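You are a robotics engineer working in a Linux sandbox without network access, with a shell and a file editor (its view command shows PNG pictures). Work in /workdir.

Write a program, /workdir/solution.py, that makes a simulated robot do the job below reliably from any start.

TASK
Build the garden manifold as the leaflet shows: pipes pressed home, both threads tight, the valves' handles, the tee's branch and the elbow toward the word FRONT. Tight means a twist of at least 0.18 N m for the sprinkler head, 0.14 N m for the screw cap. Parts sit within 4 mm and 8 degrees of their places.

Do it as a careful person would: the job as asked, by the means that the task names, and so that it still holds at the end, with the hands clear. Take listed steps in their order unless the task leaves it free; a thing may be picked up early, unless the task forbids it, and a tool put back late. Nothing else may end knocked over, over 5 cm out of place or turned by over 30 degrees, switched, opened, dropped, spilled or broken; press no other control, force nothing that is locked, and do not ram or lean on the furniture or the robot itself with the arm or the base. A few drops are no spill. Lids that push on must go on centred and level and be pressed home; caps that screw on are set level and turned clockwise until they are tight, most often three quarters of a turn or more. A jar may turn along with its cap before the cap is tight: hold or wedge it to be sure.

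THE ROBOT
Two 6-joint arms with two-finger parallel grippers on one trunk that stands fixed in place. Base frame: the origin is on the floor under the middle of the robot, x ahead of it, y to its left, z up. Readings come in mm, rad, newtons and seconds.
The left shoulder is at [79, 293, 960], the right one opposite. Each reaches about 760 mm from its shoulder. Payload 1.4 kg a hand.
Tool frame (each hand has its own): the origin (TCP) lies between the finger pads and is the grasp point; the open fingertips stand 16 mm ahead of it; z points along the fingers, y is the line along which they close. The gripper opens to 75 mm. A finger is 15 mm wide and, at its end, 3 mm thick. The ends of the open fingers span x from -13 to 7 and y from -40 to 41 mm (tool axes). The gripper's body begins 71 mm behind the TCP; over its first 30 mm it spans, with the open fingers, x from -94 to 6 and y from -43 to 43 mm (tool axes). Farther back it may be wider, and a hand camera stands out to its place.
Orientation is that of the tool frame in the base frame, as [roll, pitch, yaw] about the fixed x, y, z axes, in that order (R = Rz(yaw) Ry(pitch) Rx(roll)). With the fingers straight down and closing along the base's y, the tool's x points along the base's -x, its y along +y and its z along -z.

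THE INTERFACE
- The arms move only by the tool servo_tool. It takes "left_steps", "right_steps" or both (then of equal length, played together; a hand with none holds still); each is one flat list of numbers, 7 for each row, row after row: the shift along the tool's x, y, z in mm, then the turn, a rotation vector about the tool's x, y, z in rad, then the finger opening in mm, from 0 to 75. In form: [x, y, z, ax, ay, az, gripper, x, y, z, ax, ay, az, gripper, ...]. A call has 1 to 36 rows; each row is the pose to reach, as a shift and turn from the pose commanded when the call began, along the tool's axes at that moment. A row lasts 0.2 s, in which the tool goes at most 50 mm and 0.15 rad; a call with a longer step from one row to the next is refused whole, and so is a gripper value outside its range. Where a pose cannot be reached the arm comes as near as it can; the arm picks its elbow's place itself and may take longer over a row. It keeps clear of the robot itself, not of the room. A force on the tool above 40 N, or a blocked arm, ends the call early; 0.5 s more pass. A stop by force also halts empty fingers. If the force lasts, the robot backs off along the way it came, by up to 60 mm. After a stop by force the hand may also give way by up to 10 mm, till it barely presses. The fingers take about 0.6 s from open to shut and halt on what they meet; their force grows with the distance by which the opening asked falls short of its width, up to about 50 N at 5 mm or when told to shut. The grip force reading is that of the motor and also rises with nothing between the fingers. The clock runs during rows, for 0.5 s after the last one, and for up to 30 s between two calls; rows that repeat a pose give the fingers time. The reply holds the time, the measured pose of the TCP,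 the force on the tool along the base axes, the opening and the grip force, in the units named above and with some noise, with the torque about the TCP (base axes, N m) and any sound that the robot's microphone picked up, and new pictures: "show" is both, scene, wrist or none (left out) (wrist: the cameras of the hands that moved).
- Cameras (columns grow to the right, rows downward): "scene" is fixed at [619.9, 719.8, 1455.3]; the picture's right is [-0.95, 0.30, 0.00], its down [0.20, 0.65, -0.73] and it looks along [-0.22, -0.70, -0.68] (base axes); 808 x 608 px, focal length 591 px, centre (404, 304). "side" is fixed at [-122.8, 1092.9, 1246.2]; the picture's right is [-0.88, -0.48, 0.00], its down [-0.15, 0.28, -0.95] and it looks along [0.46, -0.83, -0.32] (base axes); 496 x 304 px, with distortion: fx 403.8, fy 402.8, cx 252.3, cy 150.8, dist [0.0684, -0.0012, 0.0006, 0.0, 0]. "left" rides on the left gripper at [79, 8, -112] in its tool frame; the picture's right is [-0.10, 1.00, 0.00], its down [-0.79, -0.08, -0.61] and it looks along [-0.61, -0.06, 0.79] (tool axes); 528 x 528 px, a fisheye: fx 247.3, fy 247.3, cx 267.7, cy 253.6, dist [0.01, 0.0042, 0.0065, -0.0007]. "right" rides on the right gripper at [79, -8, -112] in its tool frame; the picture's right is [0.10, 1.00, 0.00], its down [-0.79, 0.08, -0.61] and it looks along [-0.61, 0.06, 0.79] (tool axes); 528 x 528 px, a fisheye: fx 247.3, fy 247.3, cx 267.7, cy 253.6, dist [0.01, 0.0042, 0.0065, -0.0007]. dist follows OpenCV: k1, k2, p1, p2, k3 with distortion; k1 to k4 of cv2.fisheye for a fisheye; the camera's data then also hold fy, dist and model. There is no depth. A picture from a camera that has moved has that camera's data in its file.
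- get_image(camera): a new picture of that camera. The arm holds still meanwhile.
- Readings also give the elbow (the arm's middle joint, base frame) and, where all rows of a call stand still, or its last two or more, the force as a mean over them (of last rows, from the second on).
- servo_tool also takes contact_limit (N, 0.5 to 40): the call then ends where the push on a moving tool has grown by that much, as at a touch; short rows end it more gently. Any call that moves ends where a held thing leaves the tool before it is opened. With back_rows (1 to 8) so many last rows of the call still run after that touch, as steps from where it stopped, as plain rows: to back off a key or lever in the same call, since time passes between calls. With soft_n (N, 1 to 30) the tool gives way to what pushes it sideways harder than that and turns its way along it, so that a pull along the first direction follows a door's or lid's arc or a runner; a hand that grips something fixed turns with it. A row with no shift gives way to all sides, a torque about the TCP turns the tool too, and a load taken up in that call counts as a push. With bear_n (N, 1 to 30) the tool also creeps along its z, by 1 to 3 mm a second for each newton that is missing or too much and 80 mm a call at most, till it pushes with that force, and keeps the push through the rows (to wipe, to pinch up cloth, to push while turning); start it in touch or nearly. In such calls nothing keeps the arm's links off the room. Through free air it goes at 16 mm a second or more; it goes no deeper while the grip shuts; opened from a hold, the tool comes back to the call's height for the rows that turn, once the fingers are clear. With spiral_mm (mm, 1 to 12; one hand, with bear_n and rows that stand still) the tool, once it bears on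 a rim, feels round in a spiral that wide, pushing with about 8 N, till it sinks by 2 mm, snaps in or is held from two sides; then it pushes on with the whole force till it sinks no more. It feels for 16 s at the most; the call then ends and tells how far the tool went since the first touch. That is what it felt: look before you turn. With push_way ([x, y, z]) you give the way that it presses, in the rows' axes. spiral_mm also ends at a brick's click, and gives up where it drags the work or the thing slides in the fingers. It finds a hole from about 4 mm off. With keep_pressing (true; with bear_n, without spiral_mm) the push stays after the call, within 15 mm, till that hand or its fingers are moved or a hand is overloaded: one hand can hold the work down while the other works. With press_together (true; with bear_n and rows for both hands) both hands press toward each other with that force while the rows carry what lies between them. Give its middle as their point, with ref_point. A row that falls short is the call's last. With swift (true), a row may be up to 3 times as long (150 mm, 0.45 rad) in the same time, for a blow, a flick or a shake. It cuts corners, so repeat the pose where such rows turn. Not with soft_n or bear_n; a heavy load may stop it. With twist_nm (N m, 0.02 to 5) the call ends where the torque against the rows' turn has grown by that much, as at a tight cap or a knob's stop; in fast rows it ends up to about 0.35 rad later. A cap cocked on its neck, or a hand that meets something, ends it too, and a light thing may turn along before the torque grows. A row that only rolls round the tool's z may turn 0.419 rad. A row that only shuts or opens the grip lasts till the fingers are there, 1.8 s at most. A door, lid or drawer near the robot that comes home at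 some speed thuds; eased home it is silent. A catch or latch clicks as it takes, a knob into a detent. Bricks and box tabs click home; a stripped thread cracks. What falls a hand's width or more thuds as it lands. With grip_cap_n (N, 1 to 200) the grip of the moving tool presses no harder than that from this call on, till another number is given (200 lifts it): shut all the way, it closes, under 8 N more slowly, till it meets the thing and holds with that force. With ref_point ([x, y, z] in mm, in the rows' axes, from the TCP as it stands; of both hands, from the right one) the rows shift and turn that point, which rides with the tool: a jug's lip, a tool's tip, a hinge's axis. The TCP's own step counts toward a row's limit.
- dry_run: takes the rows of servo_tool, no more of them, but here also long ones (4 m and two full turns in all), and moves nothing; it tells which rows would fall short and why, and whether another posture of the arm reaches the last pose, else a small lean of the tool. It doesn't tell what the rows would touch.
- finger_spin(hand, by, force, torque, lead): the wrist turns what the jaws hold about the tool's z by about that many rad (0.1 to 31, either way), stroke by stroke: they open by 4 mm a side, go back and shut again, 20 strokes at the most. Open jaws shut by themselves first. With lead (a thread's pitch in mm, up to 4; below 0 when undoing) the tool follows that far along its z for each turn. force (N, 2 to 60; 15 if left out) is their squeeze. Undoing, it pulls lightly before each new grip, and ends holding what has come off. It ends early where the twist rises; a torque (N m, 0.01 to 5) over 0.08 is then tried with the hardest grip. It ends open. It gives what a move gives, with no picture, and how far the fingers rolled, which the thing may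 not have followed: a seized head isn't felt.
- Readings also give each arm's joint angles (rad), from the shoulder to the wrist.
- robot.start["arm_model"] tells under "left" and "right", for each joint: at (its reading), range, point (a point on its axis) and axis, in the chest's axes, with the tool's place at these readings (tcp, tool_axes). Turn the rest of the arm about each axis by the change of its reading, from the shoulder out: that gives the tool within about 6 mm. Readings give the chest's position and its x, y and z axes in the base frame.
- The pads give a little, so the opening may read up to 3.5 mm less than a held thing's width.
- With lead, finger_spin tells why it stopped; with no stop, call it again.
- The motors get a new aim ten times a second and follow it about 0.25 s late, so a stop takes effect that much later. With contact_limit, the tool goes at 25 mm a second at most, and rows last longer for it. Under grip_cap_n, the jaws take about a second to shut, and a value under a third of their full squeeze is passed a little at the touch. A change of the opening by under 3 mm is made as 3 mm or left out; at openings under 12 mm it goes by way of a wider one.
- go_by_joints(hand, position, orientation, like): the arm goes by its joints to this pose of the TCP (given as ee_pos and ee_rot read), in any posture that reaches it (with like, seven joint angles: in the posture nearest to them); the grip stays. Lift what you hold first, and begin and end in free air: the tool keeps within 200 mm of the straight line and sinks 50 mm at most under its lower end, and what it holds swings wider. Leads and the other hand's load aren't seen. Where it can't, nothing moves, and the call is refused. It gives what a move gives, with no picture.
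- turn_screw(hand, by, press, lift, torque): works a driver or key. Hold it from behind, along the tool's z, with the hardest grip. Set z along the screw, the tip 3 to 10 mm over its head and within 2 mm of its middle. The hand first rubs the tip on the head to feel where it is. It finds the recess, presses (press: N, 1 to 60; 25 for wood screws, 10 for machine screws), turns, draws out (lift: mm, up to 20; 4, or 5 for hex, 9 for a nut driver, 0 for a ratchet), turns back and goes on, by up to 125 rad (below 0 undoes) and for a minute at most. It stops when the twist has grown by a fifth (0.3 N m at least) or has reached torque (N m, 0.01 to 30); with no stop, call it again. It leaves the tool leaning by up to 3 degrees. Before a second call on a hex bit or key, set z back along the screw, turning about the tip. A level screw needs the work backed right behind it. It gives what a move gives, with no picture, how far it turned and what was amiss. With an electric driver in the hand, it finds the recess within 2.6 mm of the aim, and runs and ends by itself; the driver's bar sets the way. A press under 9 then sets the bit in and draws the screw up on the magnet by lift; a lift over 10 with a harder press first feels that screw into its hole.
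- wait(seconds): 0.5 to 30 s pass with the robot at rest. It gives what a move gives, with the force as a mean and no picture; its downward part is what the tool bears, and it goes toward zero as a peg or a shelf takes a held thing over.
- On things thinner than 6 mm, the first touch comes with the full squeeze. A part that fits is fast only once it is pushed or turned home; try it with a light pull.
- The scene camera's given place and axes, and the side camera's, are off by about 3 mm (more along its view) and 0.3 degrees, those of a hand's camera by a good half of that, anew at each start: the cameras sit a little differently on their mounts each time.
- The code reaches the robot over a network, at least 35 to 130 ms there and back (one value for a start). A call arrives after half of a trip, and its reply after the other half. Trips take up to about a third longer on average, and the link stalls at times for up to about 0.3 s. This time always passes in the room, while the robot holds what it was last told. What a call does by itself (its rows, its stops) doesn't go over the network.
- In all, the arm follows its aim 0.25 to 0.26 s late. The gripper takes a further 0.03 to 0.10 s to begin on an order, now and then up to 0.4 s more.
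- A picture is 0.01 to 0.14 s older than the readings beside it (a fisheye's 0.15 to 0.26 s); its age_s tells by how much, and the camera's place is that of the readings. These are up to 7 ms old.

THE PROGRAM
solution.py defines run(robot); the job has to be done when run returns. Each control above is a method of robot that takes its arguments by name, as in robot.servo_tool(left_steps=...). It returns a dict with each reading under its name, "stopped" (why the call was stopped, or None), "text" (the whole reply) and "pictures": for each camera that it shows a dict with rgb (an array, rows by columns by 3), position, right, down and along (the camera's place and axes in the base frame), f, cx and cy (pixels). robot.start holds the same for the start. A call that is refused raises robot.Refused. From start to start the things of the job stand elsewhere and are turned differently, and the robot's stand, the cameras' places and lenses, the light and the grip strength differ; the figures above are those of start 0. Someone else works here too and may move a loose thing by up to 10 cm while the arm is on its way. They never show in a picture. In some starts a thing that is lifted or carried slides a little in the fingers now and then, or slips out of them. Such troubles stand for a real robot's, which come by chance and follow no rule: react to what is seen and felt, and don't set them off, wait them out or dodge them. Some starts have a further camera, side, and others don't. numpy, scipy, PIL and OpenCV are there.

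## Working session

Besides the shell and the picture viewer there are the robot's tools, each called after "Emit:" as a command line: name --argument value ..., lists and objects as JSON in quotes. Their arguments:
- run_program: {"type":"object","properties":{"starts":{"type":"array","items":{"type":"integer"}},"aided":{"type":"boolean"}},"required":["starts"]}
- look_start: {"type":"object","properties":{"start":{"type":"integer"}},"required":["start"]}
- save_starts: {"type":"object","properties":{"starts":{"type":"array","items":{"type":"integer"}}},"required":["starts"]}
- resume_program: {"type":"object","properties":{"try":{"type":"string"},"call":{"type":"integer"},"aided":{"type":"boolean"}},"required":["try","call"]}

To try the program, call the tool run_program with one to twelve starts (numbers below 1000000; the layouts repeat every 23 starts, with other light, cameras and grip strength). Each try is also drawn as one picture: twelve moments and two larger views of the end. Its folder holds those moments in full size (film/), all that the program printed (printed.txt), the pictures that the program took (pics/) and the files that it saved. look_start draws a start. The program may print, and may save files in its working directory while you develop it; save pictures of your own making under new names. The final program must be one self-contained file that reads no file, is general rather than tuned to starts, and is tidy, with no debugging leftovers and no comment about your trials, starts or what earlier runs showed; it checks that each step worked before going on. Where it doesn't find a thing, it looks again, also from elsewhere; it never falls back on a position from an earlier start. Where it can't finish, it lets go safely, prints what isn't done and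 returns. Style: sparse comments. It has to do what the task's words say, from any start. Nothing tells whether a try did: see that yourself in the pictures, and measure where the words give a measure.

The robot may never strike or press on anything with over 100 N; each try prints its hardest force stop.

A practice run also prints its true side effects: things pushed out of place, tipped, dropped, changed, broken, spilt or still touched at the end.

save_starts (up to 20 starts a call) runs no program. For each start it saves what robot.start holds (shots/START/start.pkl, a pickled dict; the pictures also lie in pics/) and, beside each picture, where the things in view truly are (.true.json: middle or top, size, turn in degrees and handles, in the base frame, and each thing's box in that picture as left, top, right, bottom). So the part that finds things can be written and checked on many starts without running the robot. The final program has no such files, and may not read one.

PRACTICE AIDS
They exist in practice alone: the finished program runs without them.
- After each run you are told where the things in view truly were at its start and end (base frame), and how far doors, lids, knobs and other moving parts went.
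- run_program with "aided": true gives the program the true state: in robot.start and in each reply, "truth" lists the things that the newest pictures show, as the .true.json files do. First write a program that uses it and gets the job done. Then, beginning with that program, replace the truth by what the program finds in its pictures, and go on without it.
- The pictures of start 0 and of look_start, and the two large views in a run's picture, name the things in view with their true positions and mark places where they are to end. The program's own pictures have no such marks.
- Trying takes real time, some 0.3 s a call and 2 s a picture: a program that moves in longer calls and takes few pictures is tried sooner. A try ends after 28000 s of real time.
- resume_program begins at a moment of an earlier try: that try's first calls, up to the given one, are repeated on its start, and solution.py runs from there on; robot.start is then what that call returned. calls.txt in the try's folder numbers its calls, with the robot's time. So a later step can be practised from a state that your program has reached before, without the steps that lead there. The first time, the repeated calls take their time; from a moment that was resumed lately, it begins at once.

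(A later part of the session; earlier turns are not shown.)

Emit:
run_program --starts '[46,47,48,49,50,51,52,53,54,55,56,57]' --aided true

```text
start 46: the program ran to its end; ended at 12 s after 6 calls; force stops 0; side effects: none; picture: runs/008_start46/film.png
truly, at the start (base frame, mm): manifold header middle [564.0, 48.0, 767.0], turned -90.0 degrees; threaded adaptor middle [486.0, -223.0, 752.0], turned -66.0 degrees; rubber washer middle [427.0, -256.0, 738.0], turned -90.0 degrees; blue-handled stop valve middle [602.0, -256.0, 768.0], turned -90.0 degrees; red-handled stop valve middle [602.0, -311.0, 768.0], turned -90.0 degrees; banded tee middle [611.0, -382.0, 768.0], turned 145.0 degrees; hose tail middle [519.0, -283.0, 756.0], turned -90.0 degrees; spout elbow middle [504.0, -338.0, 756.0], turned -90.0 degrees; stop end middle [465.0, -448.0, 733.0], turned 1.0 degrees; long pipe middle [594.0, 411.0, 786.0], turned -92.0 degrees; short pipe middle [531.0, 412.0, 769.0], turned -92.0 degrees; short pipe middle [480.0, 337.0, 740.0], turned 29.0 degrees; long pipe middle [559.0, 348.0, 786.0], turned -92.0 degrees; sprinkler head middle [427.0, -311.0, 751.0], turned -90.0 degrees; screw cap middle [521.0, -427.0, 736.0], turned 167.0 degrees; stub pipe middle [405.0, 416.0, 760.0], turned -92.0 degrees
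truly, at the end (base frame, mm): manifold header middle [564.0, 48.0, 767.0], turned -90.0 degrees; threaded adaptor middle [486.0, -223.0, 752.0], turned -66.0 degrees; rubber washer middle [427.0, -256.0, 738.0], turned -90.0 degrees; blue-handled stop valve middle [602.0, -256.0, 768.0], turned -90.0 degrees; red-handled stop valve middle [602.0, -311.0, 768.0], turned -90.0 degrees; banded tee middle [611.0, -382.0, 768.0], turned 145.0 degrees; hose tail middle [519.0, -283.0, 756.0], turned -90.0 degrees; spout elbow middle [504.0, -338.0, 756.0], turned -90.0 degrees; stop end middle [465.0, -448.0, 733.0], turned 1.0 degrees; long pipe middle [594.0, 411.0, 786.0], turned -92.0 degrees; short pipe middle [531.0, 412.0, 769.0], turned -92.0 degrees; short pipe middle [480.0, 337.0, 740.0], turned 29.0 degrees; long pipe middle [559.0, 348.0, 786.0], turned -92.0 degrees; sprinkler head middle [427.0, -311.0, 751.0], turned -90.0 degrees; screw cap middle [521.0, -427.0, 736.0], turned 167.0 degrees; stub pipe middle [405.0, 416.0, 760.0], turned -92.0 degrees

start 47: the program ran to its end; ended at 12 s after 6 calls; force stops 0; side effects: none; picture: runs/008_start47/film.png
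truly, at the start (base frame, mm): manifold header middle [497.0, 64.0, 767.0], turned -96.0 degrees; threaded adaptor middle [377.0, -206.0, 752.0], turned -116.0 degrees; rubber washer middle [377.0, -255.0, 738.0], turned -90.0 degrees; blue-handled stop valve middle [552.0, -256.0, 768.0], turned -90.0 degrees; red-handled stop valve middle [552.0, -310.0, 768.0], turned -90.0 degrees; banded tee middle [548.0, -366.0, 768.0], turned -90.0 degrees; hose tail middle [469.0, -283.0, 756.0], turned -90.0 degrees; spout elbow middle [454.0, -338.0, 756.0], turned -90.0 degrees; stop end middle [534.0, -418.0, 744.0], turned 80.0 degrees; long pipe middle [559.0, 412.0, 786.0], turned -90.0 degrees; short pipe middle [481.0, 397.0, 740.0], turned 45.0 degrees; short pipe middle [463.0, 348.0, 769.0], turned -90.0 degrees; long pipe middle [526.0, 348.0, 786.0], turned -90.0 degrees; sprinkler head middle [375.0, -335.0, 744.0], turned -155.0 degrees; screw cap middle [379.0, -390.0, 738.0], turned -27.0 degrees; stub pipe middle [370.0, 412.0, 760.0], turned -90.0 degrees
truly, at the end (base frame, mm): manifold header middle [497.0, 64.0, 767.0], turned -96.0 degrees; threaded adaptor middle [377.0, -206.0, 752.0], turned -116.0 degrees; rubber washer middle [377.0, -255.0, 738.0], turned -90.0 degrees; blue-handled stop valve middle [552.0, -256.0, 768.0], turned -90.0 degrees; red-handled stop valve middle [552.0, -310.0, 768.0], turned -90.0 degrees; banded tee middle [548.0, -366.0, 768.0], turned -90.0 degrees; hose tail middle [469.0, -283.0, 756.0], turned -90.0 degrees; spout elbow middle [454.0, -338.0, 756.0], turned -90.0 degrees; stop end middle [534.0, -418.0, 744.0], turned 80.0 degrees; long pipe middle [559.0, 412.0, 786.0], turned -90.0 degrees; short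 pipe middle [481.0, 397.0, 740.0], turned 45.0 degrees; short pipe middle [463.0, 348.0, 769.0], turned -90.0 degrees; long pipe middle [526.0, 348.0, 786.0], turned -90.0 degrees; sprinkler head middle [375.0, -335.0, 744.0], turned -155.0 degrees; screw cap middle [379.0, -390.0, 738.0], turned -27.0 degrees; stub pipe middle [370.0, 412.0, 760.0], turned -90.0 degrees

start 48: the program ran to its end; ended at 12 s after 6 calls; force stops 0; side effects: none; picture: runs/008_start48/film.png
truly, at the start (base frame, mm): manifold header middle [464.0, -95.0, 767.0], turned -92.0 degrees; threaded adaptor middle [355.0, -353.0, 752.0], turned -12.0 degrees; rubber washer middle [327.0, -406.0, 738.0], turned -90.0 degrees; blue-handled stop valve middle [502.0, -406.0, 768.0], turned -90.0 degrees; red-handled stop valve middle [502.0, -461.0, 768.0], turned -90.0 degrees; banded tee middle [498.0, -516.0, 768.0], turned -90.0 degrees; hose tail middle [446.0, -445.0, 756.0], turned 11.0 degrees; spout elbow middle [404.0, -488.0, 756.0], turned -90.0 degrees; stop end middle [490.0, -594.0, 733.0], turned 3.0 degrees; long pipe middle [499.0, 261.0, 786.0], turned -89.0 degrees; short pipe middle [436.0, 260.0, 769.0], turned -89.0 degrees; short pipe middle [405.0, 195.0, 769.0], turned -89.0 degrees; long pipe middle [468.0, 197.0, 786.0], turned -89.0 degrees; sprinkler head middle [342.0, -458.0, 744.0], turned -95.0 degrees; screw cap middle [296.0, -507.0, 738.0], turned -38.0 degrees; stub pipe middle [310.0, 257.0, 760.0], turned -89.0 degrees
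truly, at the end (base frame, mm): manifold header middle [464.0, -95.0, 767.0], turned -92.0 degrees; threaded adaptor middle [355.0, -353.0, 752.0], turned -12.0 degrees; rubber washer middle [327.0, -406.0, 738.0], turned -90.0 degrees; blue-handled stop valve middle [502.0, -406.0, 768.0], turned -90.0 degrees; red-handled stop valve middle [502.0, -461.0, 768.0], turned -90.0 degrees; banded tee middle [498.0, -516.0, 768.0], turned -90.0 degrees; hose tail middle [446.0, -445.0, 756.0], turned 11.0 degrees; spout elbow middle [404.0, -488.0, 756.0], turned -90.0 degrees; stop end middle [490.0, -594.0, 733.0], turned 3.0 degrees; long pipe middle [499.0, 261.0, 786.0], turned -89.0 degrees; short pipe middle [436.0, 260.0, 769.0], turned -89.0 degrees; short pipe middle [405.0, 195.0, 769.0], turned -89.0 degrees; long pipe middle [468.0, 197.0, 786.0], turned -89.0 degrees; sprinkler head middle [342.0, -458.0, 744.0], turned -95.0 degrees; screw cap middle [296.0, -507.0, 738.0], turned -38.0 degrees; stub pipe middle [310.0, 257.0, 760.0], turned -89.0 degrees

start 49: the program ran to its end; ended at 11 s after 6 calls; force stops 0; side effects: none; picture: runs/008_start49/film.png
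truly, at the start (base frame, mm): manifold header middle [516.0, 11.0, 767.0], turned -93.0 degrees; threaded adaptor middle [362.0, -138.0, 738.0], turned -157.0 degrees; rubber washer middle [377.0, -306.0, 738.0], turned -90.0 degrees; blue-handled stop valve middle [552.0, -306.0, 768.0], turned -90.0 degrees; red-handled stop valve middle [552.0, -361.0, 768.0], turned -90.0 degrees; banded tee middle [548.0, -416.0, 768.0], turned -90.0 degrees; hose tail middle [422.0, -343.0, 756.0], turned 11.0 degrees; spout elbow middle [489.0, -381.0, 755.0], turned -58.0 degrees; stop end middle [442.0, -467.0, 744.0], turned 8.0 degrees; long pipe middle [567.0, 379.0, 786.0], turned -84.0 degrees; short pipe middle [494.0, 357.0, 740.0], turned 63.0 degrees; short pipe middle [478.0, 305.0, 769.0], turned -84.0 degrees; long pipe middle [541.0, 312.0, 786.0], turned -84.0 degrees; sprinkler head middle [377.0, -361.0, 751.0], turned -90.0 degrees; screw cap middle [342.0, -413.0, 738.0], turned 78.0 degrees; stub pipe middle [379.0, 360.0, 760.0], turned -84.0 degrees
truly, at the end (base frame, mm): manifold header middle [516.0, 11.0, 767.0], turned -93.0 degrees; threaded adaptor middle [362.0, -138.0, 738.0], turned -157.0 degrees; rubber washer middle [377.0, -306.0, 738.0], turned -90.0 degrees; blue-handled stop valve middle [552.0, -306.0, 768.0], turned -90.0 degrees; red-handled stop valve middle [552.0, -361.0, 768.0], turned -90.0 degrees; banded tee middle [548.0, -416.0, 768.0], turned -90.0 degrees; hose tail middle [422.0, -343.0, 756.0], turned 11.0 degrees; spout elbow middle [489.0, -381.0, 755.0], turned -58.0 degrees; stop end middle [442.0, -467.0, 744.0], turned 8.0 degrees; long pipe middle [567.0, 379.0, 786.0], turned -84.0 degrees; short pipe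 middle [494.0, 357.0, 740.0], turned 63.0 degrees; short pipe middle [478.0, 305.0, 769.0], turned -84.0 degrees; long pipe middle [541.0, 312.0, 786.0], turned -84.0 degrees; sprinkler head middle [377.0, -361.0, 751.0], turned -90.0 degrees; screw cap middle [342.0, -413.0, 738.0], turned 78.0 degrees; stub pipe middle [379.0, 360.0, 760.0], turned -84.0 degrees

start 50: the program ran to its end; ended at 12 s after 6 calls; force stops 0; side effects: none; picture: runs/008_start50/film.png
truly, at the start (base frame, mm): manifold header middle [533.0, 53.0, 767.0], turned -91.0 degrees; threaded adaptor middle [420.0, -157.0, 743.0], turned -44.0 degrees; rubber washer middle [427.0, -256.0, 738.0], turned -90.0 degrees; blue-handled stop valve middle [602.0, -256.0, 768.0], turned -90.0 degrees; red-handled stop valve middle [602.0, -311.0, 768.0], turned -90.0 degrees; banded tee middle [598.0, -366.0, 768.0], turned -90.0 degrees; hose tail middle [478.0, -236.0, 756.0], turned 126.0 degrees; spout elbow middle [504.0, -338.0, 756.0], turned -90.0 degrees; stop end middle [379.0, -444.0, 733.0], turned 150.0 degrees; long pipe middle [611.0, 418.0, 786.0], turned -90.0 degrees; short pipe middle [548.0, 418.0, 769.0], turned -90.0 degrees; short pipe middle [515.0, 355.0, 769.0], turned -90.0 degrees; long pipe middle [578.0, 354.0, 786.0], turned -90.0 degrees; sprinkler head middle [427.0, -311.0, 751.0], turned -90.0 degrees; screw cap middle [438.0, -380.0, 738.0], turned -179.0 degrees; stub pipe middle [422.0, 419.0, 760.0], turned -90.0 degrees
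truly, at the end (base frame, mm): manifold header middle [533.0, 53.0, 767.0], turned -91.0 degrees; threaded adaptor middle [420.0, -157.0, 743.0], turned -44.0 degrees; rubber washer middle [427.0, -256.0, 738.0], turned -90.0 degrees; blue-handled stop valve middle [602.0, -256.0, 768.0], turned -90.0 degrees; red-handled stop valve middle [602.0, -311.0, 768.0], turned -90.0 degrees; banded tee middle [598.0, -366.0, 768.0], turned -90.0 degrees; hose tail middle [478.0, -236.0, 756.0], turned 126.0 degrees; spout elbow middle [504.0, -338.0, 756.0], turned -90.0 degrees; stop end middle [379.0, -444.0, 733.0], turned 150.0 degrees; long pipe middle [611.0, 418.0, 786.0], turned -90.0 degrees; short pipe middle [548.0, 418.0, 769.0], turned -90.0 degrees; short pipe middle [515.0, 355.0, 769.0], turned -90.0 degrees; long pipe middle [578.0, 354.0, 786.0], turned -90.0 degrees; sprinkler head middle [427.0, -311.0, 751.0], turned -90.0 degrees; screw cap middle [438.0, -380.0, 738.0], turned -179.0 degrees; stub pipe middle [422.0, 419.0, 760.0], turned -90.0 degrees

start 51: the program ran to its end; ended at 11 s after 6 calls; force stops 0; side effects: none; picture: runs/008_start51/film.png
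truly, at the start (base frame, mm): manifold header middle [410.0, -53.0, 767.0], turned 110.0 degrees; threaded adaptor middle [419.0, -328.0, 752.0], turned -90.0 degrees; rubber washer middle [327.0, -356.0, 738.0], turned -90.0 degrees; blue-handled stop valve middle [521.0, -343.0, 768.0], turned -67.0 degrees; red-handled stop valve middle [502.0, -411.0, 768.0], turned -90.0 degrees; banded tee middle [498.0, -466.0, 768.0], turned -90.0 degrees; hose tail middle [419.0, -383.0, 756.0], turned -90.0 degrees; spout elbow middle [404.0, -438.0, 756.0], turned -90.0 degrees; stop end middle [360.0, -513.0, 744.0], turned -134.0 degrees; long pipe middle [529.0, 327.0, 786.0], turned -81.0 degrees; short pipe middle [466.0, 316.0, 769.0], turned -81.0 degrees; short pipe middle [458.0, 224.0, 740.0], turned 80.0 degrees; long pipe middle [507.0, 258.0, 786.0], turned -81.0 degrees; sprinkler head middle [327.0, -411.0, 751.0], turned -90.0 degrees; screw cap middle [437.0, -526.0, 737.0], turned -29.0 degrees; stub pipe middle [342.0, 296.0, 760.0], turned -81.0 degrees
truly, at the end (base frame, mm): manifold header middle [410.0, -53.0, 767.0], turned 110.0 degrees; threaded adaptor middle [419.0, -328.0, 752.0], turned -90.0 degrees; rubber washer middle [327.0, -356.0, 738.0], turned -90.0 degrees; blue-handled stop valve middle [521.0, -343.0, 768.0], turned -67.0 degrees; red-handled stop valve middle [502.0, -411.0, 768.0], turned -90.0 degrees; banded tee middle [498.0, -466.0, 768.0], turned -90.0 degrees; hose tail middle [419.0, -383.0, 756.0], turned -90.0 degrees; spout elbow middle [404.0, -438.0, 756.0], turned -90.0 degrees; stop end middle [360.0, -513.0, 744.0], turned -134.0 degrees; long pipe middle [529.0, 327.0, 786.0], turned -81.0 degrees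; short pipe middle [466.0, 316.0, 769.0], turned -81.0 degrees; short pipe middle [458.0, 224.0, 740.0], turned 80.0 degrees; long pipe middle [507.0, 258.0, 786.0], turned -81.0 degrees; sprinkler head middle [327.0, -411.0, 751.0], turned -90.0 degrees; screw cap middle [437.0, -526.0, 737.0], turned -29.0 degrees; stub pipe middle [342.0, 296.0, 760.0], turned -81.0 degrees

start 52: the program ran to its end; ended at 12 s after 6 calls; force stops 0; side effects: none; picture: runs/008_start52/film.png
truly, at the start (base frame, mm): manifold header middle [418.0, -44.0, 767.0], turned -86.0 degrees; threaded adaptor middle [306.0, -155.0, 736.0], turned 93.0 degrees; rubber washer middle [327.0, -356.0, 738.0], turned -90.0 degrees; blue-handled stop valve middle [502.0, -356.0, 768.0], turned -90.0 degrees; red-handled stop valve middle [502.0, -411.0, 768.0], turned -90.0 degrees; banded tee middle [498.0, -466.0, 768.0], turned -90.0 degrees; hose tail middle [393.0, -392.0, 756.0], turned -98.0 degrees; spout elbow middle [404.0, -438.0, 756.0], turned -90.0 degrees; stop end middle [343.0, -492.0, 744.0], turned 128.0 degrees; long pipe middle [495.0, 313.0, 786.0], turned -89.0 degrees; short pipe middle [432.0, 312.0, 769.0], turned -89.0 degrees; short pipe middle [399.0, 248.0, 769.0], turned -89.0 degrees; long pipe middle [462.0, 249.0, 786.0], turned -89.0 degrees; sprinkler head middle [351.0, -403.0, 744.0], turned -5.0 degrees; screw cap middle [496.0, -527.0, 736.0], turned -88.0 degrees; stub pipe middle [306.0, 310.0, 760.0], turned -89.0 degrees
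truly, at the end (base frame, mm): manifold header middle [418.0, -44.0, 767.0], turned -86.0 degrees; threaded adaptor middle [306.0, -155.0, 736.0], turned 93.0 degrees; rubber washer middle [327.0, -356.0, 738.0], turned -90.0 degrees; blue-handled stop valve middle [502.0, -356.0, 768.0], turned -90.0 degrees; red-handled stop valve middle [502.0, -411.0, 768.0], turned -90.0 degrees; banded tee middle [498.0, -466.0, 768.0], turned -90.0 degrees; hose tail middle [393.0, -392.0, 756.0], turned -98.0 degrees; spout elbow middle [404.0, -438.0, 756.0], turned -90.0 degrees; stop end middle [343.0, -492.0, 744.0], turned 128.0 degrees; long pipe middle [495.0, 313.0, 786.0], turned -89.0 degrees; short pipe middle [432.0, 312.0, 769.0], turned -89.0 degrees; short pipe middle [399.0, 248.0, 769.0], turned -89.0 degrees; long pipe middle [462.0, 249.0, 786.0], turned -89.0 degrees; sprinkler head middle [351.0, -403.0, 744.0], turned -5.0 degrees; screw cap middle [496.0, -527.0, 736.0], turned -88.0 degrees; stub pipe middle [306.0, 310.0, 760.0], turned -89.0 degrees

start 53: the program ran to its end; ended at 12 s after 6 calls; force stops 0; side effects: none; picture: runs/008_start53/film.png
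truly, at the start (base frame, mm): manifold header middle [441.0, 121.0, 767.0], turned -90.0 degrees; threaded adaptor middle [314.0, -100.0, 743.0], turned -88.0 degrees; rubber washer middle [327.0, -205.0, 738.0], turned -90.0 degrees; blue-handled stop valve middle [502.0, -206.0, 768.0], turned -90.0 degrees; red-handled stop valve middle [502.0, -260.0, 768.0], turned -90.0 degrees; banded tee middle [498.0, -316.0, 768.0], turned -90.0 degrees; hose tail middle [419.0, -233.0, 756.0], turned -90.0 degrees; spout elbow middle [404.0, -288.0, 756.0], turned -90.0 degrees; stop end middle [495.0, -386.0, 733.0], turned -176.0 degrees; long pipe middle [521.0, 472.0, 786.0], turned -91.0 degrees; short pipe middle [458.0, 473.0, 769.0], turned -91.0 degrees; short pipe middle [423.0, 410.0, 769.0], turned -91.0 degrees; long pipe middle [486.0, 408.0, 786.0], turned -91.0 degrees; sprinkler head middle [327.0, -260.0, 751.0], turned -90.0 degrees; screw cap middle [328.0, -332.0, 738.0], turned -45.0 degrees; stub pipe middle [336.0, 440.0, 740.0], turned -53.0 degrees
truly, at the end (base frame, mm): manifold header middle [441.0, 121.0, 767.0], turned -90.0 degrees; threaded adaptor middle [314.0, -100.0, 743.0], turned -88.0 degrees; rubber washer middle [327.0, -205.0, 738.0], turned -90.0 degrees; blue-handled stop valve middle [502.0, -206.0, 768.0], turned -90.0 degrees; red-handled stop valve middle [502.0, -260.0, 768.0], turned -90.0 degrees; banded tee middle [498.0, -316.0, 768.0], turned -90.0 degrees; hose tail middle [419.0, -233.0, 756.0], turned -90.0 degrees; spout elbow middle [404.0, -288.0, 756.0], turned -90.0 degrees; stop end middle [495.0, -386.0, 733.0], turned -176.0 degrees; long pipe middle [521.0, 472.0, 786.0], turned -91.0 degrees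; short pipe middle [458.0, 473.0, 769.0], turned -91.0 degrees; short pipe middle [423.0, 410.0, 769.0], turned -91.0 degrees; long pipe middle [486.0, 408.0, 786.0], turned -91.0 degrees; sprinkler head middle [327.0, -260.0, 751.0], turned -90.0 degrees; screw cap middle [328.0, -332.0, 738.0], turned -45.0 degrees; stub pipe middle [336.0, 440.0, 740.0], turned -53.0 degrees

start 54: the program ran to its end; ended at 11 s after 6 calls; force stops 0; side effects: none; picture: runs/008_start54/film.png
truly, at the start (base frame, mm): manifold header middle [509.0, 115.0, 767.0], turned -95.0 degrees; threaded adaptor middle [378.0, -100.0, 743.0], turned -50.0 degrees; rubber washer middle [377.0, -206.0, 738.0], turned -90.0 degrees; blue-handled stop valve middle [552.0, -206.0, 768.0], turned -90.0 degrees; red-handled stop valve middle [552.0, -261.0, 768.0], turned -90.0 degrees; banded tee middle [548.0, -316.0, 768.0], turned -90.0 degrees; hose tail middle [469.0, -233.0, 756.0], turned -90.0 degrees; spout elbow middle [454.0, -288.0, 756.0], turned -90.0 degrees; stop end middle [365.0, -319.0, 744.0], turned 167.0 degrees; long pipe middle [544.0, 460.0, 786.0], turned -90.0 degrees; short pipe middle [481.0, 460.0, 769.0], turned -90.0 degrees; short pipe middle [448.0, 396.0, 769.0], turned -90.0 degrees; long pipe middle [511.0, 396.0, 786.0], turned -90.0 degrees; sprinkler head middle [377.0, -261.0, 751.0], turned -90.0 degrees; screw cap middle [404.0, -377.0, 736.0], turned -150.0 degrees; stub pipe middle [355.0, 459.0, 760.0], turned -90.0 degrees
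truly, at the end (base frame, mm): manifold header middle [509.0, 115.0, 767.0], turned -95.0 degrees; threaded adaptor middle [378.0, -100.0, 743.0], turned -50.0 degrees; rubber washer middle [377.0, -206.0, 738.0], turned -90.0 degrees; blue-handled stop valve middle [552.0, -206.0, 768.0], turned -90.0 degrees; red-handled stop valve middle [552.0, -261.0, 768.0], turned -90.0 degrees; banded tee middle [548.0, -316.0, 768.0], turned -90.0 degrees; hose tail middle [469.0, -233.0, 756.0], turned -90.0 degrees; spout elbow middle [454.0, -288.0, 756.0], turned -90.0 degrees; stop end middle [365.0, -319.0, 744.0], turned 167.0 degrees; long pipe middle [544.0, 460.0, 786.0], turned -90.0 degrees; short pipe middle [481.0, 460.0, 769.0], turned -90.0 degrees; short pipe middle [448.0, 396.0, 769.0], turned -90.0 degrees; long pipe middle [511.0, 396.0, 786.0], turned -90.0 degrees; sprinkler head middle [377.0, -261.0, 751.0], turned -90.0 degrees; screw cap middle [404.0, -377.0, 736.0], turned -150.0 degrees; stub pipe middle [355.0, 459.0, 760.0], turned -90.0 degrees

start 55: the program ran to its end; ended at 12 s after 6 calls; force stops 0; side effects: none; picture: runs/008_start55/film.png
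truly, at the start (base frame, mm): manifold header middle [499.0, -37.0, 767.0], turned -93.0 degrees; threaded adaptor middle [438.0, -327.0, 752.0], turned -46.0 degrees; rubber washer middle [377.0, -356.0, 738.0], turned -90.0 degrees; blue-handled stop valve middle [552.0, -356.0, 768.0], turned -90.0 degrees; red-handled stop valve middle [552.0, -411.0, 768.0], turned -90.0 degrees; banded tee middle [548.0, -466.0, 768.0], turned -90.0 degrees; hose tail middle [469.0, -383.0, 756.0], turned -90.0 degrees; spout elbow middle [454.0, -438.0, 756.0], turned -90.0 degrees; stop end middle [325.0, -291.0, 734.0], turned -124.0 degrees; long pipe middle [559.0, 312.0, 786.0], turned -90.0 degrees; short pipe middle [496.0, 312.0, 769.0], turned -90.0 degrees; short pipe middle [463.0, 248.0, 769.0], turned -90.0 degrees; long pipe middle [526.0, 248.0, 786.0], turned -90.0 degrees; sprinkler head middle [377.0, -411.0, 751.0], turned -90.0 degrees; screw cap middle [391.0, -492.0, 738.0], turned 29.0 degrees; stub pipe middle [370.0, 312.0, 760.0], turned -90.0 degrees
truly, at the end (base frame, mm): manifold header middle [499.0, -37.0, 767.0], turned -93.0 degrees; threaded adaptor middle [438.0, -327.0, 752.0], turned -46.0 degrees; rubber washer middle [377.0, -356.0, 738.0], turned -90.0 degrees; blue-handled stop valve middle [552.0, -356.0, 768.0], turned -90.0 degrees; red-handled stop valve middle [552.0, -411.0, 768.0], turned -90.0 degrees; banded tee middle [548.0, -466.0, 768.0], turned -90.0 degrees; hose tail middle [469.0, -383.0, 756.0], turned -90.0 degrees; spout elbow middle [454.0, -438.0, 756.0], turned -90.0 degrees; stop end middle [325.0, -291.0, 734.0], turned -124.0 degrees; long pipe middle [559.0, 312.0, 786.0], turned -90.0 degrees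; short pipe middle [496.0, 312.0, 769.0], turned -90.0 degrees; short pipe middle [463.0, 248.0, 769.0], turned -90.0 degrees; long pipe middle [526.0, 248.0, 786.0], turned -90.0 degrees; sprinkler head middle [377.0, -411.0, 751.0], turned -90.0 degrees; screw cap middle [391.0, -492.0, 738.0], turned 29.0 degrees; stub pipe middle [370.0, 312.0, 760.0], turned -90.0 degrees

start 56: the program ran to its end; ended at 12 s after 6 calls; force stops 0; side effects: none; picture: runs/008_start56/film.png
truly, at the start (base frame, mm): manifold header middle [520.0, -40.0, 767.0], turned -90.0 degrees; threaded adaptor middle [400.0, -286.0, 743.0], turned 148.0 degrees; rubber washer middle [377.0, -356.0, 738.0], turned -90.0 degrees; blue-handled stop valve middle [552.0, -356.0, 768.0], turned -90.0 degrees; red-handled stop valve middle [552.0, -411.0, 768.0], turned -90.0 degrees; banded tee middle [548.0, -466.0, 768.0], turned -90.0 degrees; hose tail middle [453.0, -362.0, 756.0], turned -31.0 degrees; spout elbow middle [454.0, -438.0, 756.0], turned -90.0 degrees; stop end middle [546.0, -512.0, 744.0], turned 58.0 degrees; long pipe middle [571.0, 314.0, 786.0], turned -90.0 degrees; short pipe middle [508.0, 314.0, 769.0], turned -90.0 degrees; short pipe middle [502.0, 237.0, 740.0], turned 150.0 degrees; long pipe middle [537.0, 250.0, 786.0], turned -90.0 degrees; sprinkler head middle [377.0, -411.0, 751.0], turned -90.0 degrees; screw cap middle [378.0, -513.0, 738.0], turned 149.0 degrees; stub pipe middle [382.0, 314.0, 760.0], turned -90.0 degrees
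truly, at the end (base frame, mm): manifold header middle [520.0, -40.0, 767.0], turned -90.0 degrees; threaded adaptor middle [400.0, -286.0, 743.0], turned 148.0 degrees; rubber washer middle [377.0, -356.0, 738.0], turned -90.0 degrees; blue-handled stop valve middle [552.0, -356.0, 768.0], turned -90.0 degrees; red-handled stop valve middle [552.0, -411.0, 768.0], turned -90.0 degrees; banded tee middle [548.0, -466.0, 768.0], turned -90.0 degrees; hose tail middle [453.0, -362.0, 756.0], turned -31.0 degrees; spout elbow middle [454.0, -438.0, 756.0], turned -90.0 degrees; stop end middle [546.0, -512.0, 744.0], turned 58.0 degrees; long pipe middle [571.0, 314.0, 786.0], turned -90.0 degrees; short pipe middle [508.0, 314.0, 769.0], turned -90.0 degrees; short pipe middle [502.0, 237.0, 740.0], turned 150.0 degrees; long pipe middle [537.0, 250.0, 786.0], turned -90.0 degrees; sprinkler head middle [377.0, -411.0, 751.0], turned -90.0 degrees; screw cap middle [378.0, -513.0, 738.0], turned 149.0 degrees; stub pipe middle [382.0, 314.0, 760.0], turned -90.0 degrees

start 57: the program ran to its end; ended at 12 s after 6 calls; force stops 0; side effects: none; picture: runs/008_start57/film.png
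truly, at the start (base frame, mm): manifold header middle [573.0, 5.0, 767.0], turned -88.0 degrees; threaded adaptor middle [473.0, -206.0, 743.0], turned 11.0 degrees; rubber washer middle [427.0, -306.0, 738.0], turned -90.0 degrees; blue-handled stop valve middle [602.0, -306.0, 768.0], turned -90.0 degrees; red-handled stop valve middle [602.0, -361.0, 768.0], turned -90.0 degrees; banded tee middle [598.0, -416.0, 768.0], turned -90.0 degrees; hose tail middle [519.0, -333.0, 756.0], turned -90.0 degrees; spout elbow middle [504.0, -388.0, 756.0], turned -90.0 degrees; stop end middle [519.0, -443.0, 744.0], turned -90.0 degrees; long pipe middle [614.0, 362.0, 786.0], turned -94.0 degrees; short pipe middle [551.0, 367.0, 769.0], turned -94.0 degrees; short pipe middle [534.0, 300.0, 740.0], turned 99.0 degrees; long pipe middle [577.0, 301.0, 786.0], turned -94.0 degrees; sprinkler head middle [435.0, -375.0, 744.0], turned 15.0 degrees; screw cap middle [460.0, -451.0, 738.0], turned -130.0 degrees; stub pipe middle [425.0, 375.0, 760.0], turned -94.0 degrees
truly, at the end (base frame, mm): manifold header middle [573.0, 5.0, 767.0], turned -88.0 degrees; threaded adaptor middle [473.0, -206.0, 743.0], turned 11.0 degrees; rubber washer middle [427.0, -306.0, 738.0], turned -90.0 degrees; blue-handled stop valve middle [602.0, -306.0, 768.0], turned -90.0 degrees; red-handled stop valve middle [602.0, -361.0, 768.0], turned -90.0 degrees; banded tee middle [598.0, -416.0, 768.0], turned -90.0 degrees; hose tail middle [519.0, -333.0, 756.0], turned -90.0 degrees; spout elbow middle [504.0, -388.0, 756.0], turned -90.0 degrees; stop end middle [519.0, -443.0, 744.0], turned -90.0 degrees; long pipe middle [614.0, 362.0, 786.0], turned -94.0 degrees; short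 pipe middle [551.0, 367.0, 769.0], turned -94.0 degrees; short pipe middle [534.0, 300.0, 740.0], turned 99.0 degrees; long pipe middle [577.0, 301.0, 786.0], turned -94.0 degrees; sprinkler head middle [435.0, -375.0, 744.0], turned 15.0 degrees; screw cap middle [460.0, -451.0, 738.0], turned -130.0 degrees; stub pipe middle [425.0, 375.0, 760.0], turned -94.0 degrees
```

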